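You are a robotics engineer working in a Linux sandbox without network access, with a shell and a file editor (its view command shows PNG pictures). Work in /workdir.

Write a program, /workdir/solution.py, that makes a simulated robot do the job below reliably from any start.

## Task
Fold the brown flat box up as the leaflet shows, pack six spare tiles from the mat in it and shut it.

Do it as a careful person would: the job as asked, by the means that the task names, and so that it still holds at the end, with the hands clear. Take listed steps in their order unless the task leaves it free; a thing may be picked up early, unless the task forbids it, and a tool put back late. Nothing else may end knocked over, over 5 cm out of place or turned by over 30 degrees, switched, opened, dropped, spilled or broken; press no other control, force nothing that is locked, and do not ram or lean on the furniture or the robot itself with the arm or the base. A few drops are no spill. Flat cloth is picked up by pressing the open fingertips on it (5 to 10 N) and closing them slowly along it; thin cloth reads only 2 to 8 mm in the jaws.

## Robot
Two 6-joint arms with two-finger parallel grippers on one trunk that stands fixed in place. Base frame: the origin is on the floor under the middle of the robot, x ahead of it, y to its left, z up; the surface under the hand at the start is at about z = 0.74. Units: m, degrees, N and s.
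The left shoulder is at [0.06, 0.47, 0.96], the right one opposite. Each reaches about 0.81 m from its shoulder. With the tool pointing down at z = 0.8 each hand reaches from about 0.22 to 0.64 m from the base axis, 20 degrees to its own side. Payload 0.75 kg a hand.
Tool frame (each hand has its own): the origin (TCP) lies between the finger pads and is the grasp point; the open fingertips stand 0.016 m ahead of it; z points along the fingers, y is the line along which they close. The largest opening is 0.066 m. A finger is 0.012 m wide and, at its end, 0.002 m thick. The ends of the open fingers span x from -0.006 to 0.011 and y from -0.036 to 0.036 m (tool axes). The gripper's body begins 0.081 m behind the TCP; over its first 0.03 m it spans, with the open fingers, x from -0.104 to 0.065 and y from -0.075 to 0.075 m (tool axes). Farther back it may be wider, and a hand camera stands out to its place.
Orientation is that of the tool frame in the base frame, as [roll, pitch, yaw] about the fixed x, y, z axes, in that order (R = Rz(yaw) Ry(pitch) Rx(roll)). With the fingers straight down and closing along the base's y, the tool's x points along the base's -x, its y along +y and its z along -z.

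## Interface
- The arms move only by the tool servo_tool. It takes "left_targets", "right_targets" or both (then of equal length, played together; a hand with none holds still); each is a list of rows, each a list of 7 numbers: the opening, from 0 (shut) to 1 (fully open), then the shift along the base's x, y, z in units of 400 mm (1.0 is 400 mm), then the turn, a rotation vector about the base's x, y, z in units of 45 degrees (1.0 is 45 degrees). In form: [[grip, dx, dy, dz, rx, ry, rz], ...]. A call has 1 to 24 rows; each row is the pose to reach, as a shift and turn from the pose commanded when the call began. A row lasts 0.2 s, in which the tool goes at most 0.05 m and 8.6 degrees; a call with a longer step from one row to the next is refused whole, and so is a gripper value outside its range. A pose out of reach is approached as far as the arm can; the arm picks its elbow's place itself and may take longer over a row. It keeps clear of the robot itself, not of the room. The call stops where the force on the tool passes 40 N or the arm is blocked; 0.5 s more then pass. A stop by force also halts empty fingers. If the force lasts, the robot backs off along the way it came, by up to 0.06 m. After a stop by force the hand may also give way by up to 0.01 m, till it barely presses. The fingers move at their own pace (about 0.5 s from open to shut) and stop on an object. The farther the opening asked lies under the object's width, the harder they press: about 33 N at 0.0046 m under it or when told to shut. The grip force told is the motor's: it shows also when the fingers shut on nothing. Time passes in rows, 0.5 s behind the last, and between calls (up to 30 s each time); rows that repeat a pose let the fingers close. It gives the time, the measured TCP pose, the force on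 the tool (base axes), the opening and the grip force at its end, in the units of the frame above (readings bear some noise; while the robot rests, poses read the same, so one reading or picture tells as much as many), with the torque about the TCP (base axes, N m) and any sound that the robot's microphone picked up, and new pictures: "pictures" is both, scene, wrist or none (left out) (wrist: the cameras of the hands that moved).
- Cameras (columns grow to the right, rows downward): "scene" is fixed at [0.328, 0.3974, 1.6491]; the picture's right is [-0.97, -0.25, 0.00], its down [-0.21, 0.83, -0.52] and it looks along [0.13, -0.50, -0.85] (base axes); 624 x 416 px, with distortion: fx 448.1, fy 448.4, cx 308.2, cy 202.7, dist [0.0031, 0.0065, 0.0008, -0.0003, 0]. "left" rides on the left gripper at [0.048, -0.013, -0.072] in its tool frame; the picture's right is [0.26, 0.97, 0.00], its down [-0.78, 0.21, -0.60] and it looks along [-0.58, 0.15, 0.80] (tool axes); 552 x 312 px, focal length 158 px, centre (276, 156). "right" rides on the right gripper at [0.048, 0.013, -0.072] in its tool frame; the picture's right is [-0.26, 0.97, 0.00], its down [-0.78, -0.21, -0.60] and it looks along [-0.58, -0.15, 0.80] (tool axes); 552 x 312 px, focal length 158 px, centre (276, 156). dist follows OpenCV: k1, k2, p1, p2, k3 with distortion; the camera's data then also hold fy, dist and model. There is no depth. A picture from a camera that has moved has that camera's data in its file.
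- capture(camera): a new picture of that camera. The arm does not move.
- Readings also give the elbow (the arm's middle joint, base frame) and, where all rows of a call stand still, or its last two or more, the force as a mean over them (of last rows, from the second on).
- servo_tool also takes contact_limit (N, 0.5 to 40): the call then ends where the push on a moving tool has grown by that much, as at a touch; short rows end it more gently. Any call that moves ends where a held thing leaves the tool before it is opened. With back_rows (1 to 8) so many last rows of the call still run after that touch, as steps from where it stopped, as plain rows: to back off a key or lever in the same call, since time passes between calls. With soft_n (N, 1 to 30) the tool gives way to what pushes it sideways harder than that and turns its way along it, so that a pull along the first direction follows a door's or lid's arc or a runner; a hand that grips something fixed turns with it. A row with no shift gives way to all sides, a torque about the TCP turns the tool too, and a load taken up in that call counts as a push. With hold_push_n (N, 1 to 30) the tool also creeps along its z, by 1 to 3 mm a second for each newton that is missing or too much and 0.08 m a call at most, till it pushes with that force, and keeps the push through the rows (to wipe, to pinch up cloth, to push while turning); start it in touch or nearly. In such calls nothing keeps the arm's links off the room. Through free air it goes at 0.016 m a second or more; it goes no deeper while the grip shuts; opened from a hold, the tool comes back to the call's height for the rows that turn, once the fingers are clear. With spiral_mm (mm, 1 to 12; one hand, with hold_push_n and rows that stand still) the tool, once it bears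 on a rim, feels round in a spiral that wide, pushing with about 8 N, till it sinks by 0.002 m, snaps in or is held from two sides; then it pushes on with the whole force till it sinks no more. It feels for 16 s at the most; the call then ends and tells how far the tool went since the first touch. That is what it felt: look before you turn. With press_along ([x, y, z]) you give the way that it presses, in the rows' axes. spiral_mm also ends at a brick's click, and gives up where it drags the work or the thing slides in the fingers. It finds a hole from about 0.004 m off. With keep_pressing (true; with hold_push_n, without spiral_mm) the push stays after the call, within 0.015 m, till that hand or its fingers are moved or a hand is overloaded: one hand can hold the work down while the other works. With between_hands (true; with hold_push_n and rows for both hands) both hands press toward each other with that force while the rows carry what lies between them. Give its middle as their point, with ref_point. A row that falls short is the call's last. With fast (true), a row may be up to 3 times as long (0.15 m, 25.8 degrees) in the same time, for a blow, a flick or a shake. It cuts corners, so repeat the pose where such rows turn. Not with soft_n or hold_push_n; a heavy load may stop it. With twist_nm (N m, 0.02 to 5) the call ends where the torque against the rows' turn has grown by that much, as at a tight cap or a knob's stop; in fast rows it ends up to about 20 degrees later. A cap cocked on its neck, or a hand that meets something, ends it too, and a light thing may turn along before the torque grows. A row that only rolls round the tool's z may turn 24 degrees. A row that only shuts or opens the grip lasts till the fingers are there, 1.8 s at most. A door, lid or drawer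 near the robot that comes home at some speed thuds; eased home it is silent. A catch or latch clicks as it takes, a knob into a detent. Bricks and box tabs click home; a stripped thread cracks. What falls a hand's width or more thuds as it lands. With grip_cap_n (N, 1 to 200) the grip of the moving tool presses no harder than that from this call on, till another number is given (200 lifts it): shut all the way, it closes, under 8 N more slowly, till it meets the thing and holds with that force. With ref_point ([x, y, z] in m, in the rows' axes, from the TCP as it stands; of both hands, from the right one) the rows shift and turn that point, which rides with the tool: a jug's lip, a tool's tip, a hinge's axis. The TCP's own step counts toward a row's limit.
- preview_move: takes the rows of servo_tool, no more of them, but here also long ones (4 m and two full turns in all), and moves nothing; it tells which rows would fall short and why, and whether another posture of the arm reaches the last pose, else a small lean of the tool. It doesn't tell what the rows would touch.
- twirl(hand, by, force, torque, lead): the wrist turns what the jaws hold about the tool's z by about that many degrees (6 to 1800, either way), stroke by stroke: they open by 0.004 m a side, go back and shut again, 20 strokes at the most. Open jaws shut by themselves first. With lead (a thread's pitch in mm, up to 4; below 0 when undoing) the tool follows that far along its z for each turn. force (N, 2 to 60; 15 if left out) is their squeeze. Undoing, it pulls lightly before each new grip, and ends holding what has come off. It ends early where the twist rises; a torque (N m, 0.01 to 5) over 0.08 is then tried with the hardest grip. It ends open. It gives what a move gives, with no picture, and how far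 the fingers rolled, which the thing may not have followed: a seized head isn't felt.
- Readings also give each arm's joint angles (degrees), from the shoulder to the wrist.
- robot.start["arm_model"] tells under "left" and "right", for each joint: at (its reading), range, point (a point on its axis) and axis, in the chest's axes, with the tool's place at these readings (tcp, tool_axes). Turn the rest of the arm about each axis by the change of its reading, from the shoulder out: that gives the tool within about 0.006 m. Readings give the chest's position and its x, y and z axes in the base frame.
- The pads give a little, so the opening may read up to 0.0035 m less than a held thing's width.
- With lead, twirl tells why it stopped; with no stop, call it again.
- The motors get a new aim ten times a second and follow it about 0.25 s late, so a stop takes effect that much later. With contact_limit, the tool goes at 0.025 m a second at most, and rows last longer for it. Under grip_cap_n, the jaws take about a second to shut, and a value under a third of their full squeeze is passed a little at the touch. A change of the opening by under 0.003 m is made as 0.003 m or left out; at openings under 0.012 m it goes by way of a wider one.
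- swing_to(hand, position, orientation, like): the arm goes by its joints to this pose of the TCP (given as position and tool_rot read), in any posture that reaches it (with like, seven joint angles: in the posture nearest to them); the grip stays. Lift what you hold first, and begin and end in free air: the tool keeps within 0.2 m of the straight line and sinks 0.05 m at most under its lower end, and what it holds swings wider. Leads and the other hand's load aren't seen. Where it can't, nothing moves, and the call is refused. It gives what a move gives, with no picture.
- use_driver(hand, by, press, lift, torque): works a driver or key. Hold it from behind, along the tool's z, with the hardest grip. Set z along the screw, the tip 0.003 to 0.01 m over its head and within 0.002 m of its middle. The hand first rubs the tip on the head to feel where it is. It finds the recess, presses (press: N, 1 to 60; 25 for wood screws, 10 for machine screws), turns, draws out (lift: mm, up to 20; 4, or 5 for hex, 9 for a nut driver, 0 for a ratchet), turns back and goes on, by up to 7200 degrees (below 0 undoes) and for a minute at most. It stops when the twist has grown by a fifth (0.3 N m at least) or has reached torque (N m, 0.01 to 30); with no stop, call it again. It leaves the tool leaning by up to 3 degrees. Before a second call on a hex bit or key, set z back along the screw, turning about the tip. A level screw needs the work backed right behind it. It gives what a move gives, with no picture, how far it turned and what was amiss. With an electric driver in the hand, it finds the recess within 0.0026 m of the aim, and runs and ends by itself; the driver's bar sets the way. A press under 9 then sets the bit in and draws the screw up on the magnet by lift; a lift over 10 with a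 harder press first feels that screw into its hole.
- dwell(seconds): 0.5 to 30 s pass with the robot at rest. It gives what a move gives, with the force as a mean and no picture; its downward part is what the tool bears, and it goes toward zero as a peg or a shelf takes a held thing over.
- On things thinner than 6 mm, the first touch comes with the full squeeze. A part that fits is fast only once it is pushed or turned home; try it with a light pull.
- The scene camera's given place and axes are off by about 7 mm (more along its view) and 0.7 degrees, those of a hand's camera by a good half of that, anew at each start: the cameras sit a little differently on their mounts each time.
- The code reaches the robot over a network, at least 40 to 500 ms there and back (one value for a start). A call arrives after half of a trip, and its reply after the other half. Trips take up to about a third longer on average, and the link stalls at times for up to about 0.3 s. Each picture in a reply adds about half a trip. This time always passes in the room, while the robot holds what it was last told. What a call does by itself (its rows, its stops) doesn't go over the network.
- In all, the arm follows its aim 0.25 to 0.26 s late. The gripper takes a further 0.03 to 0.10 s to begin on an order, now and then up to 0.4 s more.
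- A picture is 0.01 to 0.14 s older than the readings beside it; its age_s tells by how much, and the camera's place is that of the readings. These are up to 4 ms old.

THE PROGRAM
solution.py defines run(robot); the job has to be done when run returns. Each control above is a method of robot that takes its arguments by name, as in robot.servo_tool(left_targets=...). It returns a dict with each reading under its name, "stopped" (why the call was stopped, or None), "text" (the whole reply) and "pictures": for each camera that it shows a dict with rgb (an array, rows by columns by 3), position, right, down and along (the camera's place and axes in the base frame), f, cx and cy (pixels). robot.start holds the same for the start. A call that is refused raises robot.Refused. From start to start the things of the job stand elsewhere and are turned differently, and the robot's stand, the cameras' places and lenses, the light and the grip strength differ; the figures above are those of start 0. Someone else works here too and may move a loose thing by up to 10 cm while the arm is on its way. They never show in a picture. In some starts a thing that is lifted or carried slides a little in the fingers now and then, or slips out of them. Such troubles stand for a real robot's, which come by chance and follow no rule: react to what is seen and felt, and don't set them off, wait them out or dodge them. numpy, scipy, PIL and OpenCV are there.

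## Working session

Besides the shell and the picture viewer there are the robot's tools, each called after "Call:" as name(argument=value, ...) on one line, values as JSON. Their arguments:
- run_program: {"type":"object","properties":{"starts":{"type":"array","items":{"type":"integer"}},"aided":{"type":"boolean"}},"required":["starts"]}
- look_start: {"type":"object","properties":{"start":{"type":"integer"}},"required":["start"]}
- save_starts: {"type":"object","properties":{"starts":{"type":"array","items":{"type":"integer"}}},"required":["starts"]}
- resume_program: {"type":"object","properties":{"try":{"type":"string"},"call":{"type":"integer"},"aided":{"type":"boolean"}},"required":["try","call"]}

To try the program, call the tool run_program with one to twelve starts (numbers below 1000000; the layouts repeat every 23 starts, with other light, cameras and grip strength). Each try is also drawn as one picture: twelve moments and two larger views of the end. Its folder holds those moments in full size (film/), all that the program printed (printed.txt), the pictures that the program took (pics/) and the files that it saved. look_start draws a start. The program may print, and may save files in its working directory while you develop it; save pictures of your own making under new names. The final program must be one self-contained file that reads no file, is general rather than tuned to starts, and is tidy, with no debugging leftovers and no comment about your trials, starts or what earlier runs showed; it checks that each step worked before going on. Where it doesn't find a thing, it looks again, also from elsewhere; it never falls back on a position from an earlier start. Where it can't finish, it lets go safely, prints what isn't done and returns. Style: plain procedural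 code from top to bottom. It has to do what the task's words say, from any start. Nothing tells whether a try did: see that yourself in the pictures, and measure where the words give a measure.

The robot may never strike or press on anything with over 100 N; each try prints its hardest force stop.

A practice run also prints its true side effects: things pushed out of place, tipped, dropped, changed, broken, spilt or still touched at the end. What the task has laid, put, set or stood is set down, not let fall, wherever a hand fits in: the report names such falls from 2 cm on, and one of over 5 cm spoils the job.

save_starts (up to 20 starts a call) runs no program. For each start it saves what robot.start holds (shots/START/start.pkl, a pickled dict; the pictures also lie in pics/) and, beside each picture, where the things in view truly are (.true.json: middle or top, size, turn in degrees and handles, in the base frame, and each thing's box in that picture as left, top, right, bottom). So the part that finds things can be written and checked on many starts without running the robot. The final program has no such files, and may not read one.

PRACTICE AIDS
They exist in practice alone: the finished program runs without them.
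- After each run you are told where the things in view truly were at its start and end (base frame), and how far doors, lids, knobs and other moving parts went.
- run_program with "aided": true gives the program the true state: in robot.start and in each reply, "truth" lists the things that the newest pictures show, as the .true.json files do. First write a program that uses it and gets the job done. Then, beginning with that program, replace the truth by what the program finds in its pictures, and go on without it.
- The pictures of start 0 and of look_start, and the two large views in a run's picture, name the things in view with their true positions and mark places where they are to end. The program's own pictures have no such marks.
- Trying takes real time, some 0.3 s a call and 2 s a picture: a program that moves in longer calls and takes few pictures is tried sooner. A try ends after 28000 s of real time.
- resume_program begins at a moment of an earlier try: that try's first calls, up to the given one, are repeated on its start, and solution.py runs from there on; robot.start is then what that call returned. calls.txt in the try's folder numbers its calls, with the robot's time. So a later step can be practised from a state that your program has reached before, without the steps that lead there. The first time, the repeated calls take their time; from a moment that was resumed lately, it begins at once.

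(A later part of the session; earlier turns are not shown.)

```bash
cd /workdir && cat src/a_vis.py
```

```text
import cv2
import numpy as np
from scipy.ndimage import gaussian_filter1d
from scipy.spatial.transform import Rotation

MM = 0.001
THICK = 3.0


def turn(vector):
    return Rotation.from_rotvec(np.radians(vector)).as_matrix()


def frame(place=(0, 0, 0), axes=None):
    T = np.eye(4)
    T[:3, 3] = place
    if axes is not None:
        T[:3, :3] = axes
    return T


def apply(T, points):
    return np.asarray(points) @ T[:3, :3].T + T[:3, 3]


def mirrored(half):
    return half + [(-x, y) for x, y in half[::-1]]


# name: parent, hinge point, hinge axis, outline (mm, on the flat blank)
PANELS = {
    'base': (None, None, None, mirrored([(101.5, -74), (101.5, 74)])),
    'front': ('base', (0, -74), (-1, 0), mirrored([(101.5, -117.2), (101.5, -74)])),
    'rim': ('front', (0, -117.2), (-1, 0), mirrored([(97.5, -124), (97.5, -117.2)])),
    'inner': ('rim', (0, -124), (-1, 0), mirrored([(95.5, -165), (97.5, -124)])),
    'back': ('base', (0, 74), (1, 0), mirrored([(101.5, 74), (101.5, 117.3)])),
    'lid': ('back', (0, 117.3), (1, 0), mirrored([(96.9, 117.3), (96.9, 255.3)])),
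    'tuck': ('lid', (0, 255.3), (1, 0), mirrored([(93, 255.3), (81, 289.5)])),
}
for _s, _n in ((1, 'R'), (-1, 'L')):
    for _k, _p, _at, _ax, _o in (
            ('side', 'base', (101.5, 0), (0, -_s), [(101.5, -70.7), (145, -70.7), (145, 70.7), (101.5, 70.7)]),
            ('fear', 'side' + _n, (124, -70.7), (-1, 0), [(104.7, -125), (133, -125), (142, -107), (142, -70.7), (104.7, -70.7)]),
            ('bear', 'side' + _n, (124, 70.7), (1, 0), [(105, 70.7), (143.5, 70.7), (143.5, 101), (133, 120.5), (105, 120.5)]),
            ('wing', 'lid', (96.9, 186), (0, -_s), [(96.9, 123), (105, 126.5), (115, 137), (124.5, 152), (130, 163), (130, 235), (96.9, 249)])):
        PANELS[_k + _n] = (_p, (_s * _at[0], _at[1]), _ax, [(_s * x, y) for x, y in _o][::_s])
NAMES = list(PANELS)


def panel_frames(angles):
    """Each panel's frame in the box frame (mm; origin on the table under the middle of the base)."""
    out = {}
    for name, (parent, at, axis, _) in PANELS.items():
        if parent is None:
            out[name] = frame((0, 0, THICK / 2))
        else:
            R = turn(np.array([*axis, 0.0]) * angles.get(name, 0.0))
            out[name] = out[parent] @ frame(np.array([*at, 0]) - R @ [*at, 0], R)
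    return out


def on_hinge(name, point):
    parent, at, axis, outline = PANELS[name]
    if parent is None:
        return False
    along = np.array(outline) @ axis
    off = (np.array(outline) - at) @ (axis[1], -axis[0])
    span = along[np.abs(off) < 0.1]
    return abs((point - at) @ (axis[1], -axis[0])) < 0.1 and span.min() <= point @ axis <= span.max()


def build_pieces(length=14.0):
    rows = []
    for index, (name, (parent, at, axis, outline)) in enumerate(PANELS.items()):
        corners = np.array(outline, float)
        for a, b in zip(corners, np.roll(corners, -1, 0)):
            size = np.linalg.norm(b - a)
            count = int(round(size / length))
            for k in range(count):
                middle = a + (b - a) * (k + 0.5) / count
                if any(on_hinge(c, middle) for c in PANELS if PANELS[c][0] == name):
                    continue
                way = (b - a) / size
                rows.append([index, on_hinge(name, middle), *middle, *way, 0.4 * size / count])
    return np.array(rows)


PIECES = build_pieces()


def project(picture, local):
    """Pixels of points given in the camera's frame."""
    depth = np.maximum(local[..., 2], 1e-3)
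    x, y = local[..., 0] / depth, local[..., 1] / depth
    if picture.get('dist') is not None:
        k1, k2, p1, p2, k3 = picture['dist']
        r = np.minimum(x * x + y * y, 2.0)
        s = 1 + k1 * r + k2 * r * r + k3 * r ** 3
        x, y = x * s + 2 * p1 * x * y + p2 * (r + 2 * x * x), y * s + p1 * (r + 2 * y * y) + 2 * p2 * x * y
    return np.stack([picture['cx'] + picture['f'] * x, picture['cy'] + picture.get('fy', picture['f']) * y], -1) - 0.5


def camera_frame(picture):
    axes = Rotation.from_matrix(np.c_[picture['right'], picture['down'], picture['along']]).as_matrix()
    return frame(np.array(picture['position']) / MM, axes)


def clear_of_robot(picture):
    """Where the picture shows something other than the black robot."""
    soft = cv2.GaussianBlur(picture['rgb'].astype(np.float32), (0, 0), 1.2) + 3
    grey, warmth = soft.mean(2), np.log(soft[..., 0] / soft[..., 2])
    dark = (grey < 0.45 * np.percentile(grey, 85)) & (warmth < min(np.median(warmth[grey < np.percentile(grey, 12)]), 0.45) + 0.2)
    block = np.ones((7, 7), np.uint8)
    return cv2.dilate(cv2.morphologyEx(dark.astype(np.uint8), cv2.MORPH_OPEN, block), block) == 0


def redness(picture):
    """About 0.45 on tiles, -0.3 on the mat and 0 elsewhere; then where the picture is clear of the robot."""
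    L = np.log(cv2.GaussianBlur(picture['rgb'].astype(np.float32), (0, 0), 0.8) + 12)
    red, clear = L[..., 0] - 1.5 * L[..., 1] + 0.5 * L[..., 2], clear_of_robot(picture)
    return np.dstack([red - np.median(red[clear]), clear]).astype(np.float32)


def prepare(picture):
    """Log colours, then where neither the robot nor a tile is in the way."""
    red = redness(picture)
    tiles = cv2.morphologyEx((red[..., 0] > 0.25).astype(np.uint8), cv2.MORPH_OPEN, np.ones((3, 3), np.uint8))
    return np.dstack([np.log(picture['rgb'] + 10.0), red[..., 1] * (cv2.dilate(tiles, np.ones((7, 7), np.uint8)) == 0)]).astype(np.float32)


def hidden(points, eye, frames):
    """Which points (box frame) lie behind a panel as seen from the eye."""
    out = np.zeros(len(points), bool)
    for name, T in frames.items():
        back = np.linalg.inv(T)
        p, e = apply(back, points), apply(back, eye)
        crossing = (p[:, 2] * e[2] < 0) & (np.abs(p[:, 2]) > 2.2)
        hit = p[:, :2] + (e[:2] - p[:, :2]) * (p[:, 2] / np.where(crossing, p[:, 2] - e[2], 1))[:, None]
        corners = np.array(PANELS[name][3], float)
        ways = np.roll(corners, -1, 0) - corners
        ways /= np.linalg.norm(ways, axis=1)[:, None]
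        inside = ways[:, 0] * (hit[:, None, 1] - corners[:, 1]) - ways[:, 1] * (hit[:, None, 0] - corners[:, 0])
        out |= crossing & (inside > -2).all(1)
    return out


def piece_places(frames):
    """Each piece's middle, its way and its panel's normal in the box frame."""
    T = np.array([frames[n] for n in NAMES])[PIECES[:, 0].astype(int)]
    return np.einsum('nij,nj->ni', T[:, :3, :2], PIECES[:, 2:4]) + T[:, :3, 3], np.einsum('nij,nj->ni', T[:, :3, :2], PIECES[:, 4:6]), T[:, :3, 2]


def line_evidence(picture, image, view, angles, panels, reach):
    """For each visible piece of a crease or edge: how much the picture looks like it, at offsets across it."""
    frames = panel_frames(angles)
    eye = np.linalg.inv(view)[:3, 3]
    index, crease, flat = PIECES[:, 0].astype(int), PIECES[:, 1] > 0, np.pad(PIECES[:, 2:4], ((0, 0), (0, 1)))
    middle, way, up = piece_places(frames)
    outward = np.cross(way, up)
    sight = eye - middle
    distance = np.linalg.norm(sight, axis=1)
    sight /= distance[:, None]
    facing = np.sign((sight * up).sum(1))
    pixels = lambda p: project(picture, apply(view, p))
    centre = pixels(middle)
    along = pixels(middle + way) - centre
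    across = along[:, ::-1] * (1, -1) / np.maximum(np.linalg.norm(along, axis=1), 1e-9)[:, None]
    spread = ((pixels(middle + outward) - centre) * across).sum(1)
    across *= np.where(spread < 0, -1, 1)[:, None]
    spread = np.abs(spread)
    rim = np.abs(((pixels(middle + up) - centre) * across).sum(1)) * THICK * ((sight * outward).sum(1) > 0)
    band = ~crease & (rim > 0.8)
    flat[:, 2] = np.where(band, 0, facing * THICK / 2)
    middle = middle + up * flat[:, 2:]
    centre = pixels(middle)
    depth = apply(view, middle)[:, 2]
    height, width = image.shape[:2]
    keep = ((depth > 15) & (centre[:, 0] > 3) & (centre[:, 0] < width - 4) & (centre[:, 1] > 3) & (centre[:, 1] < height - 4)
            & ~hidden(middle, eye, frames) & np.isin(NAMES, panels)[index] & (band | (spread > 0.25)))
    step = np.maximum(0.5, 0.5 * picture['f'] / np.maximum(depth, 15))
    half = int(reach / 0.5) + 12
    offsets = np.arange(-half, half + 1)
    grid = (centre[keep, None, None] + along[keep, None, None] * (PIECES[keep, 6, None] * np.linspace(-1, 1, 9))[:, None, :, None]
            + across[keep, None, None] * (step[keep, None] * offsets)[:, :, None, None]).astype(np.float32)
    if not keep.any():
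        return None
    strips = cv2.remap(image, grid.reshape(len(grid), -1, 2), None, cv2.INTER_LINEAR).reshape(len(grid), -1, 9, 4)
    bent = np.array([abs(angles.get(n, 0)) > 12 for n in NAMES])[index]
    scores = []
    for samples, is_crease, is_bent, is_band, px, wide, thick in zip(strips, crease[keep], bent[keep], band[keep], step[keep], spread[keep], rim[keep]):
        strip, grain = samples.mean(1), samples[..., :3].mean(2).std(1)
        grey = strip[:, :3].mean(1)
        sigma = max(0.9 / px, 1.0)
        score = np.linalg.norm(gaussian_filter1d(strip[:, :3], sigma, axis=0, order=1), axis=1) * sigma / 0.08
        if is_crease:
            sigma = max(1.9 * wide, 1.0) / px
            score = np.maximum(gaussian_filter1d(grey, sigma, order=2, truncate=6) * sigma ** 2 / 0.02, is_bent * 0.6 * score)
        elif is_band:
            sigma = max(0.5 * thick, 0.8) / px
            score = gaussian_filter1d(grey - 1.5 * grain, sigma, order=2, truncate=6) * sigma ** 2 / 0.1
        seen = cv2.erode(strip[:, 3:], np.ones((2 * int(2 * sigma) + 1, 1), np.uint8))[:, 0] > 0.99
        score = np.maximum(score, 0)
        scores.append(np.where(seen, score / np.sqrt(1 + score ** 2), np.nan))
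    return dict(index=index[keep], flat=flat[keep], centre=centre[keep], across=across[keep], step=step[keep],
                score=np.array(scores), offsets=offsets, crease=crease[keep], band=band[keep])


def piece_offsets(picture, view, angles, found):
    frames = panel_frames(angles)
    T = np.array([view @ frames[n] for n in NAMES])[found['index']]
    local = np.einsum('nij,nj->ni', T[:, :3, :3], found['flat']) + T[:, :3, 3]
    return ((project(picture, local) - found['centre']) * found['across']).sum(1) / found['step']


def fit_lines(picture, image, model, panels, covariance, reach=24.0):
    """The parameters (prior: zero mean, this covariance) at which model(parameters) = (view, angles) suits the picture best."""
    count = len(covariance)
    prior = np.linalg.inv(covariance)
    x = np.zeros(count)
    rng = np.random.default_rng(0)
    for stage, span in enumerate((reach, min(reach, 10.0), 4.0)):
        found = line_evidence(picture, image, *model(x), panels, span)
        if found is None:
            return None
        steps = 0.02 * np.sqrt(np.diag(covariance))
        J = np.array([piece_offsets(picture, *model(x + e), found) / e.sum() for e in np.diag(steps)]).T
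        offsets, seen = found['offsets'], ~np.isnan(found['score'])
        score = np.where(seen, found['score'], 0.15)
        rows = np.arange(len(J))
        tries = np.zeros((1, count))
        for blur in ((7, 5, 3, 2), (4, 2.5, 1.5), (1.5, 1))[stage]:
            smooth = gaussian_filter1d(score, blur, axis=1, mode='constant', cval=0.15)
            smooth = smooth - gaussian_filter1d(score, 3 * blur + 4, axis=1, mode='constant', cval=0.15) * 0.7
            local = np.linalg.inv(prior + J.T @ J / len(J) * count / (2.0 * blur) ** 2)
            if stage == 0 and len(tries) == 1:
                tries = rng.multivariate_normal(-x, 1.5 * covariance, 4000)
            for _ in range(3):
                tries = np.vstack([tries, tries[rng.integers(len(tries), size=1200)]
                                   + rng.multivariate_normal(np.zeros(count), local, 1200) * rng.uniform(0.2, 1, (1200, 1))])
                at = np.clip(np.rint(tries @ J.T).astype(int) - offsets[0], 0, len(offsets) - 1)
                value = smooth[rows, at].sum(1) - 0.12 * np.einsum('ni,ij,nj->n', tries + x, prior, tries + x)
                tries = tries[np.argsort(-value)[:40 if stage == 0 else 12]]
        dx = tries[0]
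        if stage == 2:
            for width in (3, 2.5, 2, 2):
                belief = np.where(seen, score, 0) ** 4 * np.exp(-0.5 * ((offsets - (J @ dx)[:, None]) / width) ** 2)
                mass = belief.sum(1)
                peak = (belief * offsets).sum(1) / (mass + 1e-9)
                weight = mass / (mass + 0.15) / 1.5 ** 2
                information = (J.T * weight) @ J
                dx = np.linalg.solve(prior + information, (J.T * weight) @ peak - prior @ x)
        x = x + dx
    at = np.clip(np.rint(J @ dx).astype(int) - offsets[0], 0, len(offsets) - 1)
    usable = seen[rows, at]
    return dict(x=x, information=information, spread=np.linalg.inv(prior + information), used=int(usable.sum()),
                quality=float(score[rows, at][usable].mean()) if usable.any() else 0.0, found=found, hit=np.where(usable, score[rows, at], np.nan),
                residual=(peak - J @ dx), weight=weight)
```

```bash
cd /workdir && sed -n 1,330p src/b_rig.py
```

```text
# ---------------------------------------------------------------- arms
import re
from contextlib import suppress
from types import SimpleNamespace

HANDS = ('left', 'right')
JOINTS = [0, 1, 3, 4, 5, 6]
FULL_GAP = 66.0
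TABLE = 740.0
TIP = np.array([2.8, 0, 16.0])
DOWN = np.diag([-1.0, 1, -1])
# How far the tool trails its command: per joint by friction, by the hand's weight and by chance, then a fixed offset.
TRAIL = {'left': [0.18, 1.35, 0.55, 0.17, 0.22, 0.17, 0, -0.2, -0.1, -0.7, 0, 0] + [0] * 6 + [0, 0, -5, -0.4, 0.9, 0],
         'right': [0.2, 1.05, 0.5, 0.2, 0.25, 0.3, 0, -0.3, -0.1, -0.65, 0, 0] + [0] * 6 + [0, 0, -11, 1.3, 0.9, 0]}
TRAIL_SPREAD = np.array([0.04, 0.15, 0.08, 0.05, 0.05, 0.06, 0, 0.2, 0.2, 0.2, 0.4, 0] + [0.08, 0.2, 0.25, 0.2, 0.2, 0.2] + [1.5, 1.5, 4, 0.3, 0.3, 0.3])
CHANCE, OFFSET = np.arange(12, 18), np.arange(18, 24)
OFFSET_AFTER_STOP = {'left': [-1.5, 2.5, -14, -1.3, 0.2, 0], 'right': [-3, -2.5, -7, -0.8, 0.1, 0]}
PLATFORM = (180.0, 840.0)
HULL = np.array([(x * w, y * h, z) for x in (-1, 1) for y in (-1, 1) for w, h, z in ((5, 36, 16), (22, 56, -25), (22, 62, -70), (35, 75, -100), (40, 40, -190))]
                + [(-104, y, z) for y in (-25, 25) for z in (-85, -125)])
STIFFNESS = np.array([200, 220, 250, 40, 80, 12.0])


class Unfinished(Exception):
    pass


def rotvec(R):
    return np.degrees(Rotation.from_matrix(R).as_rotvec())


def unit(v):
    v = np.asarray(v, float)
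    return v / np.linalg.norm(v)


def difference(A, B):
    """Shift and turn that take pose B to pose A."""
    return np.r_[A[:3, 3] - B[:3, 3], rotvec(A[:3, :3] @ B[:3, :3].T)]


def moved(T, step):
    step = np.r_[step, 0, 0, 0]
    return frame(T[:3, 3] + step[:3], turn(step[3:6]) @ T[:3, :3])


def forward(arm, q):
    """The tool's pose, the Jacobian (per radian) and the joints' places."""
    R, t, points, axes = np.eye(3), np.zeros(3), [], []
    for point, axis, spin in zip(arm.points, arm.axes, turn(arm.axes * (q - arm.at)[:, None])):
        points.append(R @ point + t)
        axes.append(R @ axis)
        t, R = t + R @ (point - spin @ point), R @ spin
    T = frame(t, R) @ arm.tool
    points, axes = np.array(points), np.array(axes)
    return T, np.vstack([np.cross(axes, T[:3, 3] - points).T, axes.T]), points


def inverse(arm, T, q, rounds=25):
    """Joint angles near q for this pose, and by how many mm they miss it."""
    weight = np.array([1, 1, 1, 200, 200, 200.0])
    for _ in range(rounds):
        now, J, _ = forward(arm, q)
        miss = difference(T, now) * [1, 1, 1, *np.radians(weight[3:])]
        if np.abs(miss).max() < 0.01:
            break
        J = J * weight[:, None]
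        step = np.linalg.solve(J.T @ J + 10 * np.eye(6), J.T @ miss)
        q = np.clip(q + np.degrees(step * min(1, 0.5 / np.abs(step).max())), *arm.limits.T)
    return q, np.linalg.norm(miss)


def posture(arm, T):
    """Elbow-up joint angles for this pose, and by how many mm they miss it."""
    reach = T[:3, 3] - 190 * T[:3, 2] - arm.points[1]
    swing = np.degrees(np.arctan2(-np.sign(arm.points[1][1]) * reach[1], reach[0]))
    best = None
    for roll in (0, 120, -120):
        q, miss = inverse(arm, T, np.array([swing, 35, 90, 0, 55, roll]), 40)
        miss += max(0, abs(q[3]) - 120)
        if best is None or miss < best[1]:
            best = q, miss
        if miss < 0.1:
            break
    return best


def read_pose(reply, hand):
    return frame(np.array(reply[hand + '_position']) / MM, Rotation.from_euler('xyz', reply[hand + '_tool_rot'], degrees=True).as_matrix())


def take_reply(rig, reply):
    rig.reply = reply
    rig.clicks += str(reply.get('heard')).count('click')
    for hand, arm in rig.arms.items():
        arm.read = read_pose(reply, hand)
        q = inverse(arm, arm.read, np.array(reply[hand + '_joint angles'])[JOINTS], 3)[0]
        change = q - getattr(arm, 'q', q)
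        arm.q, arm.change, arm.gap = q, change, reply[hand + '_finger_gap'] / MM
        arm.force = np.array(reply[hand + '_force'])
        kept = np.exp(-np.linalg.norm(change * [1, 1, 1, 1, 1, 0.5]) / 25)
        drift(rig.state, rig.cov, SLOT[hand, 'play'], kept, PLAY)
        drift(arm.trail, arm.trail_cov, CHANCE, kept, TRAIL_SPREAD[CHANCE])


def true_joints(rig, hand, state=None):
    state = rig.state if state is None else state
    return rig.arms[hand].q + state[SLOT[hand, 'joints']] + state[SLOT[hand, 'play']]


def true_pose(rig, hand, state=None):
    return forward(rig.arms[hand], true_joints(rig, hand, state))[0]


# ---------------------------------------------------------------- what is known about the box and the robot's errors
FOLDS = NAMES[1:]
UNKNOWN = 30.0
PLAY = np.array([0.12, 0.15, 0.15, 0.3, 0.35, 0.3])
SLOT = {'box': np.arange(6), 'folds': 6 + np.arange(len(FOLDS))}
for _key in [(_h, _k) for _h in HANDS for _k in ('joints', 'play', 'mount')] + [('scene', 'mount')]:
    SLOT[_key] = max(_v.max() for _v in SLOT.values()) + 1 + np.arange(6)
SLOT.update({_n: 6 + _i for _i, _n in enumerate(FOLDS)})


def drift(state, cov, slot, kept, spread):
    state[slot] *= kept
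    cov[slot] *= kept
    cov[:, slot] *= kept
    cov[slot, slot] += (1 - kept ** 2) * np.square(spread)


def believe(rig, name, value, spread):
    drift(rig.state, rig.cov, SLOT[name], 0.0, spread)
    rig.state[SLOT[name]] = value


def unsure(rig, name):
    """Whether a panel's angle, or that of one that carries it, is too loosely known to look for its lines."""
    return name != 'base' and (rig.cov[SLOT[name], SLOT[name]] >= UNKNOWN ** 2 - 1 or unsure(rig, PANELS[name][0]))


def doubt(rig, name, spread):
    rig.cov[SLOT[name], SLOT[name]] += np.square(spread)


def box_pose(rig, state=None):
    b = (rig.state if state is None else state)[SLOT['box']]
    return frame(b[:3], turn([b[3], b[4], 0]) @ turn([0, 0, b[5]]))


def fold_angles(rig):
    return dict(zip(FOLDS, rig.state[SLOT['folds']]))


def set_up(robot):
    start = robot.start
    size = SLOT['scene', 'mount'][-1] + 1
    rig = SimpleNamespace(robot=robot, arms={}, state=np.zeros(size), cov=np.zeros((size, size)), mounts={}, carrying=False, clicks=0, packed=[], shapes=[{}])
    chest = frame(np.array(start['chest position']) / MM, Rotation.from_matrix(np.array(start['chest axes']).T).as_matrix())
    for hand in HANDS:
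        model = start['arm_model'][hand]
        axes = np.array(model['axis'])[JOINTS] @ chest[:3, :3].T
        rig.arms[hand] = SimpleNamespace(
            at=np.array(model['at'])[JOINTS], limits=np.array(model['range'])[JOINTS],
            points=apply(chest, np.array(model['point'])[JOINTS] / MM), axes=axes / np.linalg.norm(axes, axis=1)[:, None],
            tool=chest @ frame(np.array(model['tcp']) / MM, Rotation.from_matrix(np.array(model['tool_axes']).T).as_matrix()),
            command=read_pose(start, hand), grip=min(FULL_GAP, start[hand + '_finger_gap'] / MM), lag=np.zeros(6), view=None,
            trail=np.array(TRAIL[hand], float), trail_cov=np.diag(TRAIL_SPREAD ** 2))
        believe(rig, (hand, 'joints'), 0, [0.6, 0.6, 0.6, 2, 2, 2.5])
        believe(rig, (hand, 'play'), 0, PLAY)
        believe(rig, (hand, 'mount'), 0, [3.5, 3.5, 3.5, 0.3, 0.3, 0.3])
        rig.mounts[hand] = np.linalg.inv(read_pose(start, hand)) @ camera_frame(start['pictures'][hand])
    rig.mounts['scene'] = camera_frame(start['pictures']['scene'])
    believe(rig, ('scene', 'mount'), 0, [7, 7, 12, 0.6, 0.6, 0.6])
    believe(rig, 'folds', 0, 0.01)
    believe(rig, 'box', [*WORK[:2], TABLE, 0, 0, 0], 0.01)
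    take_reply(rig, start)
    for arm in rig.arms.values():
        arm.aim = arm.q
    return rig


def camera_pose(rig, camera, state=None):
    state = rig.state if state is None else state
    mount = moved(rig.mounts[camera], state[SLOT[camera, 'mount']])
    return mount if camera == 'scene' else true_pose(rig, camera, state) @ mount


def update(rig, H, x, spread):
    """Take in that H @ state has turned out to be off by x, with this remaining covariance."""
    before = H @ rig.cov @ H.T + 1e-9 * np.eye(len(H))
    gain = np.linalg.solve(before, H @ rig.cov).T
    rig.state += gain @ x
    rig.cov -= gain @ (before - spread) @ gain.T
    rig.cov = (rig.cov + rig.cov.T) / 2


def finger_outline(gap):
    """Points on the outline of the fingers' ends as a hand camera sees them, and the outline's way there."""
    back = np.linspace(2, 26, 9)[:, None]
    edges = [([7.54, gap / 2 + 2.66, 16.2] + back * [0.21, 0.4, -1], [0.21, 0.4, -1]),
             ([-1.91, gap / 2, 16.2] + back * [-0.35, 0.09, -1], [0.35, -0.09, 1]),
             (np.linspace([0, gap / 2, 16.2], [5.5, gap / 2, 16.2], 4), [1, 0, 0])]
    points = np.vstack([p for p, _ in edges])
    ways = np.vstack([np.tile(w, (len(p), 1)) for p, w in edges])
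    return np.vstack([points, points * [1, -1, 1]]), np.vstack([ways, ways * [-1, 1, -1]])


def sample(image, pixels):
    grid = pixels.astype(np.float32).reshape(len(pixels), -1, 2)
    return cv2.remap(image, grid, None, cv2.INTER_LINEAR).reshape(pixels.shape[:-1] + image.shape[2:])


def see_fingers(rig, hand, picture):
    """Finds how the hand camera sits, from the outline of the open fingers."""
    slot = SLOT[hand, 'mount']
    points, ways = finger_outline(rig.arms[hand].gap)
    pixels = lambda x, p=points: project(picture, apply(np.linalg.inv(moved(rig.mounts[hand], rig.state[slot] + x)), p))
    along = pixels(0, points + ways) - pixels(0)
    inward = along[:, ::-1] * [-1, 1] / np.linalg.norm(along, axis=1)[:, None]
    grey = cv2.GaussianBlur(picture['rgb'].astype(np.float32).mean(2), (0, 0), 0.7)
    soft = cv2.GaussianBlur(np.log(grey + 10), (0, 0), 1.3)
    shifts = np.stack(np.meshgrid(np.arange(-25, 26), np.arange(-25, 26)), -1).reshape(-1, 1, 2)
    guesses = [pixels(np.r_[rig.mounts[hand][:3, 2] * d, 0, 0, 0]) + shifts for d in range(-12, 13, 3)]
    values = [np.minimum(sample(soft, g - 2 * inward) - sample(soft, g + 2 * inward), 0.7).mean(1) for g in guesses]
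    level, shift = np.unravel_index(np.argmax(values), np.shape(values))
    if values[level][shift] < 0.3:
        return False
    guess, x = guesses[level][shift], np.zeros(6)
    prior = np.linalg.inv(rig.cov[np.ix_(slot, slot)])
    offsets = np.arange(-5, 5.1, 0.25)
    for first in (True, False, False):
        slope = -np.gradient(sample(grey, guess[:, None] + inward[:, None] * offsets[:, None]), axis=1)
        peak = np.maximum(slope - 0.5 * slope.max(1, keepdims=True), 0)
        edge = guess + inward * ((peak * offsets).sum(1) / (peak.sum(1) + 1e-9))[:, None]
        clear = slope.max(1) > 3
        for k in range(6):
            miss = ((edge - pixels(x)) * inward).sum(1)
            J = np.array([((pixels(x + 0.01 * e) - pixels(x)) * inward).sum(1) / 0.01 for e in np.eye(6)]).T
            weight = clear / 0.4 ** 2 / (1 if first and k == 0 else 1 + (miss / 0.5) ** 2)
            spread = np.linalg.inv(prior + (J.T * weight) @ J)
            x = x + spread @ ((J.T * weight) @ miss - prior @ x)
        guess = pixels(x)
    if (clear & (np.abs(miss) < 0.6)).mean() < 0.7:
        return False
    update(rig, np.eye(len(rig.state))[slot], x, spread)
    return True


def see_box(rig, camera, picture, least, tested):
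    """Fits the box's pose and fold angles to a picture. Returns how much of the picture that explains, or None if it does not suit.
    The lines of tested panels have to be sharp to count, as a shadow's edge may pass for one."""
    seen_from = lambda state: np.linalg.inv(box_pose(rig, state)) @ camera_pose(rig, camera, state)
    eye = seen_from(rig.state)
    panels = [name for name in NAMES if not unsure(rig, name)]
    loose = [name for name in panels[1:] if rig.cov[SLOT[name], SLOT[name]] > 0.05]
    H = np.zeros((6 + len(loose), len(rig.state)))
    own = [SLOT[camera, part] for part in (('mount',) if camera == 'scene' else ('joints', 'play', 'mount'))]
    for k in np.concatenate([SLOT['box']] + own):
        H[:6, k] = difference(seen_from(rig.state + 0.01 * np.eye(len(rig.state))[k]), eye) / 0.01
    for row, name in enumerate(loose):
        H[6 + row, SLOT[name]] = 1
    angles = fold_angles(rig)

    def model(x):
        return np.linalg.inv(moved(eye, x[:6])), {**angles, **{name: angles[name] + d for name, d in zip(loose, x[6:])}}

    if 'prepared' not in picture:
        picture['prepared'] = prepare(picture)
    fit = fit_lines(picture, picture['prepared'], model, panels, H @ rig.cov @ H.T + 1e-6 * np.eye(len(H)))
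    rig.fit = fit and (fit['used'], fit['quality'])  #dev
    if fit is None or fit['used'] < 12 or fit['quality'] < least:
        return None
    update(rig, H, fit['x'], fit['spread'])
    return np.nansum(fit['hit'] - least + 0.2 - 0.4 * np.isin(NAMES, tested)[fit['found']['index']])


def best_of(rig, guesses, pictures, least=0.5, tested=()):
    """Tries each guess, a dict of what to believe, on the pictures and keeps the one that explains most.
    Returns all that suit, as (merit, state, covariance)."""
    before, trials = (rig.state, rig.cov), []
    for guess in guesses:
        rig.state, rig.cov = before[0].copy(), before[1].copy()
        for name, belief in guess.items():
            believe(rig, name, *belief)
        merit = sum(see_box(rig, camera, picture, least, tested) or 0 for camera, picture in pictures.items())
        if merit:
            trials.append((merit, rig.state, rig.cov))
        DEBUG.append((merit, rig.state, rig.fit))  #dev
    _, rig.state, rig.cov = max(trials, key=lambda trial: trial[0], default=(0, *before))
    return trials


def from_above(rig, camera, picture, image, xs, ys, height):
    """The image laid on a level grid: rows go along x, columns along y."""
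    X, Y = np.meshgrid(xs, ys, indexing='ij')
    local = apply(np.linalg.inv(camera_pose(rig, camera)), np.dstack([X, Y, np.full(X.shape, TABLE + height)]))
    pixels = np.where(local[..., 2:] > 20, np.clip(project(picture, local), -9, 9999), -9)
    return cv2.remap(image, pixels.astype(np.float32), None, cv2.INTER_LINEAR)


def detail(values, valid, fine, coarse):
    blur = lambda sigma: cv2.GaussianBlur(values * valid, (0, 0), sigma) / (cv2.GaussianBlur(valid, (0, 0), sigma) + 1e-6)
    return (blur(fine) - blur(coarse)) * valid


def likely_spots(rig, camera, picture, middle, reach, yaws, step=2.5, count=3):
    """Where the box may be, as (x, y, yaw): its shape and lines are matched to the picture laid on the table."""
    half = int(340 / step)
    xs, ys = (c + step * np.arange(-int(reach / step) - half, int(reach / step) + half + 1) for c in middle)
    top = from_above(rig, camera, picture, prepare(picture), xs, ys, THICK)
    valid = (top[..., 3] > 0.99).astype(np.float32)
    warm = np.clip(detail(top[..., 0] - top[..., 2], valid, 1, 7) / 0.05, -1, 1)
    dark = np.clip(-detail(top[..., :3].mean(2), valid, 0.8, 2.5) / 0.025, -1, 1)
    eye, scores = camera_pose(rig, camera)[:3, 3] - [*middle, TABLE + THICK], []
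    for yaw in yaws:
        shape, lines = np.zeros((2, 2 * half + 1, 2 * half + 1), np.float32)
        for name, T in panel_frames(fold_angles(rig)).items():
            corners = apply(frame(axes=turn([0, 0, yaw])) @ T, np.pad(PANELS[name][3], ((0, 0), (0, 1))))
            shadow = eye[:2] + (corners - eye)[:, :2] * eye[2] / (eye[2] - corners[:, 2:])
            outline = np.rint(shadow[:, ::-1] / step + half).astype(np.int32)
            cv2.fillPoly(shape, [outline], 1)
            cv2.polylines(lines, [outline], True, 1)
        everywhere = np.ones_like(shape)
        scores.append(cv2.matchTemplate(warm, detail(shape, everywhere, 1, 7), cv2.TM_CCORR)
                      + 3 * cv2.matchTemplate(dark, detail(lines, everywhere, 1.2, 3.5), cv2.TM_CCORR))
    scores, spots = np.array(scores), []
    for _ in range(count):
```

```bash
cd /workdir && sed -n 331,600p src/b_rig.py
```

```text
        k, i, j = np.unravel_index(scores.argmax(), scores.shape)
        spots.append((xs[i + half], ys[j + half], yaws[k]))
        scores[np.abs((yaws - yaws[k] + 180) % 360 - 180) < 8, max(0, i - 6):i + 7, max(0, j - 6):j + 7] = -np.inf
    return spots


def look(rig, camera):
    return rig.robot.capture(camera=camera)['pictures'][camera]


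# ---------------------------------------------------------------- motion
def start_afresh(rig, hand):
    """A stop makes the measured pose the commanded one, which changes the fixed offset. Returns the change."""
    arm = rig.arms[hand]
    change = OFFSET_AFTER_STOP[hand] - arm.trail[OFFSET]
    drift(arm.trail, arm.trail_cov, OFFSET, 0.0, [3, 3, 6, 1, 1, 1])
    arm.trail[OFFSET], arm.command = OFFSET_AFTER_STOP[hand], arm.read
    return np.r_[change[:3], arm.read[:3, :3] @ change[3:]]


def send(rig, rows, **options):
    """Plays rows of (commanded pose, opening in mm) for one or both hands. A card that leaves the jaws is no reason to end."""
    while any(rows.values()):
        targets, done = {}, 22
        for hand, steps in rows.items():
            arm = rig.arms[hand]
            targets[hand + '_targets'] = [[float(np.clip(gap / FULL_GAP, 0, 1)), *(difference(T, arm.command) / [400, 400, 400, 45, 45, 45]).tolist()]
                                          for T, gap in steps[:done]]
            arm.command, arm.grip = steps[:done][-1]
        reply = rig.robot.servo_tool(**targets, **options)
        take_reply(rig, reply)
        if reply['stopped'] and 'left the tool' in reply['stopped'] and not rig.carrying:
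            count = len(next(iter(rows.values())))
            done = min(count, int(re.search(r'row (\d+)', reply['stopped']).group(1))) - 1
            for hand, arm in rig.arms.items():
                steps = rows.get(hand, [(arm.command, arm.grip)] * count)[done:]
                change = start_afresh(rig, hand)
                steps = [(moved(T, change), gap) for T, gap in steps]
                way = difference(steps[0][0], arm.read)
                rows[hand] = [(moved(arm.read, way * part), steps[0][1]) for part in np.linspace(0, 1, 7)[1:-1]] + steps
        elif reply['stopped'] or 'out of reach' in reply['text']:
            for hand in (HANDS if reply['stopped'] else rows):
                start_afresh(rig, hand)
                rig.arms[hand].aim = rig.arms[hand].q
            raise Unfinished('a move was cut short: %s' % (reply['stopped'] or 'out of reach'))
        else:
            rows = {hand: steps[done:] for hand, steps in rows.items()}


def trail_terms(arm, q):
    T, J, points = forward(arm, q)
    weight = (np.cross(apply(T, (0, 0, -110)) - points, (0, 0, -0.01)) * J[3:].T).sum(1)
    J[:3] = np.radians(J[:3])
    offset = np.eye(6)
    offset[3:, 3:] = T[:3, :3]
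    return T, np.hstack([J * arm.lag, J * weight, J, offset])


def bent(T, J, force, at):
    """How far the command has to lie beyond the tool for it to push with this force at this point of it."""
    torque = np.degrees(J[:3]).T @ force + J[3:].T @ np.cross(T[:3, :3] @ at, force)
    return J @ np.degrees(torque * MM / STIFFNESS)


def learn_trail(arm):
    """After a move through free air: learns from how far the tool came to rest off its command."""
    T, H = trail_terms(arm, arm.q)
    J = H[:, CHANCE]
    noise = 0.05 + np.where(arm.change * arm.lag > 0.1, 0, 0.25 * arm.trail[:6])
    gain = np.linalg.solve(H @ arm.trail_cov @ H.T + (J * noise ** 2) @ J.T + 0.01 * np.eye(6), H @ arm.trail_cov).T
    arm.trail = arm.trail + gain @ (difference(arm.command, T) - H @ arm.trail)
    arm.trail_cov = arm.trail_cov - gain @ H @ arm.trail_cov + np.diag(np.isin(np.arange(24), CHANCE) * 0.04 ** 2)
    arm.aim = arm.q


def play(rig, paths, rest=0, push={}, **options):
    """Plays rows of (motor angles to reach, opening), commanding ahead by each joint's friction and sag."""
    rows = {}
    for hand, path in paths.items():
        arm = rig.arms[hand]
        rows[hand] = []
        for q, gap in path:
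            arm.lag = np.clip(arm.lag + (q - arm.aim) / 0.08, -1, 1)
            arm.aim = q
            T, H = trail_terms(arm, q)
            ahead = H @ arm.trail
            if hand in push:
                force, at = push[hand]
                give = bent(T, H[:, CHANCE], unit(force), at)
                parts = unit(force) @ H[:3, CHANCE] * arm.trail[:6]
                ahead += give * (np.linalg.norm(force) + (np.abs(parts).sum() - parts @ arm.lag) / (give[:3] @ unit(force)))
            rows[hand].append((moved(T, ahead), gap))
    count = len(rows[hand])
    fine = {hand: [] for hand in rows}
    for k in range(count):
        last = {hand: fine[hand][-1] if k else (rig.arms[hand].command, rig.arms[hand].grip) for hand in rows}
        steps = {hand: difference(rows[hand][k][0], last[hand][0]) for hand in rows}
        parts = int(max(np.ceil(max(np.linalg.norm(d[:3]) / (7 if push else 45), np.linalg.norm(d[3:]) / 8, 1)) for d in steps.values()))
        for hand in rows:
            fine[hand] += [(moved(last[hand][0], steps[hand] * (j + 1) / parts), rows[hand][k][1]) for j in range(parts)]
    send(rig, {hand: steps + steps[-1:] * rest for hand, steps in fine.items()}, **options)


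def joint_error(rig, hand):
    return true_joints(rig, hand) - rig.arms[hand].q


def aimed_pose(rig, hand):
    return forward(rig.arms[hand], rig.arms[hand].aim + joint_error(rig, hand))[0]


def glide(rig, keys, pace=(15, 5), **options):
    """Moves the hands on straight lines through keys: for each hand a list of (true pose, opening or None)."""
    now = {hand: (aimed_pose(rig, hand), rig.arms[hand].grip, rig.arms[hand].aim + joint_error(rig, hand)) for hand in keys}
    paths = {hand: [] for hand in keys}
    for k in range(len(next(iter(keys.values())))):
        steps = {hand: difference(keys[hand][k][0], now[hand][0]) for hand in keys}
        count = int(max(np.ceil(max(np.linalg.norm(d[:3]) / pace[0], np.linalg.norm(d[3:]) / pace[1], 1)) for d in steps.values()))
        for hand in keys:
            (T, gap, q), (goal, new_gap) = now[hand], keys[hand][k]
            new_gap = gap if new_gap is None else new_gap
            for j in range(1, count + 1):
                q, miss = inverse(rig.arms[hand], moved(T, steps[hand] * j / count), q)
                if miss > 8:
                    raise Unfinished('the %s hand cannot reach the work' % hand)
                paths[hand].append((q - joint_error(rig, hand), gap + (new_gap - gap) * j / count))
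            now[hand] = goal, new_gap, q
    play(rig, paths, **options)


def go(rig, hand, T, gap=None, **options):
    glide(rig, {hand: [(T, gap)]}, **options)


def settle(rig, hand, T, within=1.2, rounds=2):
    """In free air: corrects the command till the tool is truly at this pose."""
    arm = rig.arms[hand]
    for _ in range(rounds):
        learn_trail(arm)
        miss = difference(T, true_pose(rig, hand))
        if np.linalg.norm(miss[:3]) < within and np.linalg.norm(miss[3:]) < 0.6 * within:
            break
        go(rig, hand, T)


def strain(arm, poses, q=None):
    """How ill a path suits the arm: 0 is easy, 1 is barely possible."""
    q, miss = posture(arm, poses[0]) if q is None else inverse(arm, poses[0], q)
    worst = miss
    for A, B in zip(poses[:1] + poses, poses):
        step = difference(B, A)
        count = int(max(np.linalg.norm(step[:3]) / 40, np.linalg.norm(step[3:]) / 10)) + 1
        for k in range(1, count + 1):
            if worst > 3:
                return worst
            T = moved(A, step * k / count)
            new, miss = inverse(arm, T, q)
            hull = apply(T, HULL)
            miss = max(miss, 1 + np.minimum(PLATFORM[0] - hull[:, 0], PLATFORM[1] - hull[:, 2]).max() / 15)
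            room = np.minimum(new - arm.limits[:, 0], arm.limits[:, 1] - new)
            whirl = np.abs(new - q)[3:].max() / max(np.linalg.norm(step[3:]) / count, np.linalg.norm(step[:3]) / count / 4, 1)
            worst, q = max(worst, miss, (6 / (room + 0.1)).max(), whirl / 5), new
    return worst


# ---------------------------------------------------------------- ways through free air
FINGER = np.array([2, 12, 24, 38, 54, 72.0])
BODY = np.array([(0, y, -100, 28) for y in (-52, -25, 0, 25, 52)] + [(-45, 0, -105, 28), (-78, 0, -105, 28), (48, 0, -85, 22), (0, 0, -145, 42), (0, 0, -190, 42)])
DETOURS = ((0, 0), (0, 45), (45, 0), (45, 55), (0, 110), (80, 120), (40, 190))
LEAFLET_X = 640.0
ROOM = 22.0


def arm_balls(arm, q, gap):
    """Balls that cover the hand and the forearm: rows of x, y, z and radius."""
    T, _, points = forward(arm, q)
    fingers = [np.c_[2.8 - 0.07 * FINGER, side * (gap / 2 + 0.5 + 0.23 * np.minimum(FINGER, 45)), 16 - FINGER, 4.5 + 0.28 * FINGER] for side in (-1, 1)]
    hand = np.vstack(fingers + [BODY])
    forearm = np.linspace(apply(T, [0, 0, -190]), points[2], 5)[1:]
    return np.vstack([np.c_[apply(T, hand[:, :3]), hand[:, 3]], np.c_[forearm, [45] * 4]])


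def crowding(rig, hand, path, gap):
    """How much a path of joint angles comes too near the box, the table and what stands on it, the platform or the other arm."""
    if not len(path):
        return 0.0
    balls = np.array([arm_balls(rig.arms[hand], q, gap) for q in path])
    p, other = balls[..., :3], HANDS[hand == 'left']
    apart = [p[..., 2] - TABLE - 22, np.maximum(p[..., 0] - PLATFORM[0] + 20, p[..., 2] - PLATFORM[1] + 10), np.maximum(LEAFLET_X + ROOM - p[..., 0], p[..., 2] - 1100)]
    for ball in arm_balls(rig.arms[other], true_joints(rig, other), rig.arms[other].gap):
        apart.append(np.linalg.norm(p - ball[:3], axis=-1) - ball[3])
    for name, T in panel_frames(fold_angles(rig)).items():
        local, corners = apply(np.linalg.inv(box_pose(rig) @ T), p), np.array(PANELS[name][3], float)
        ways = np.roll(corners, -1, 0) - corners
        outward = ways[:, ::-1] * (1, -1) / np.linalg.norm(ways, axis=1)[:, None]
        beside = (local[..., :2] @ outward.T - (corners * outward).sum(1)).max(-1)
        apart.append(np.hypot(np.maximum(beside, 0), local[..., 2]))
    return float((np.maximum(0, ROOM - (np.min(apart, 0) - balls[..., 3]).min(1)) ** 2).sum())


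def by_joints(a, b):
    return np.linspace(a, b, int(np.ceil(np.abs((b - a) / [4, 4, 4, 6, 6, 7]).max())) + 1)[1:]


def detours(rig, hand, q, gap):
    """Straight ways out from a posture, back along the tool and up: each as (cost, joint angles on the way)."""
    arm = rig.arms[hand]
    T, ways = forward(arm, q)[0], []
    for back, rise in DETOURS:
        path, miss, corners = [q], 0, np.cumsum([[0, 0, 0], -back * T[:3, 2], [0, 0, rise]], 0)
        for a, b in zip(corners, corners[1:]):
            for shift in np.linspace(a, b, int(np.ceil(np.linalg.norm(b - a) / 18)) + 1)[1:]:
                new, off = inverse(arm, moved(T, shift), path[-1])
                miss = max(miss, off, np.abs(new - path[-1]).max() / 5)
                path.append(new)
        if miss < 4:
            ways.append((len(path) + 0.2 * crowding(rig, hand, path[1:], gap), path))
    return ways


def travel(rig, hand, T, gap=None):
    """Goes to a pose by the shortest way that keeps clear of things."""
    arm, error = rig.arms[hand], joint_error(rig, hand)
    gap = arm.grip if gap is None else gap
    if np.abs(difference(T, aimed_pose(rig, hand))).max() < 6:
        return go(rig, hand, T, gap) if gap != arm.grip else None
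    goal, miss = posture(arm, T)
    if miss > 8:
        raise Unfinished('the %s hand cannot reach the work' % hand)
    ins = detours(rig, hand, goal, gap)
    plans = [(a + b + len(by_joints(out[-1], into[-1])), out, into) for a, out in detours(rig, hand, arm.aim + error, arm.gap) for b, into in ins]
    best = (np.inf,)
    for cost, out, into in sorted(plans, key=lambda plan: plan[0]):
        if cost < best[0]:
            middle = by_joints(out[-1], into[-1])
            cost += 0.2 * crowding(rig, hand, middle[:-1], gap)
            best = min(best, (cost, [(q, arm.grip) for q in out[1:]] + [(q, gap) for q in (*middle, *into[-2::-1], goal)]), key=lambda plan: plan[0])
    play(rig, {hand: [(q - error, opening) for q, opening in best[1]]})
    settle(rig, hand, T)
```

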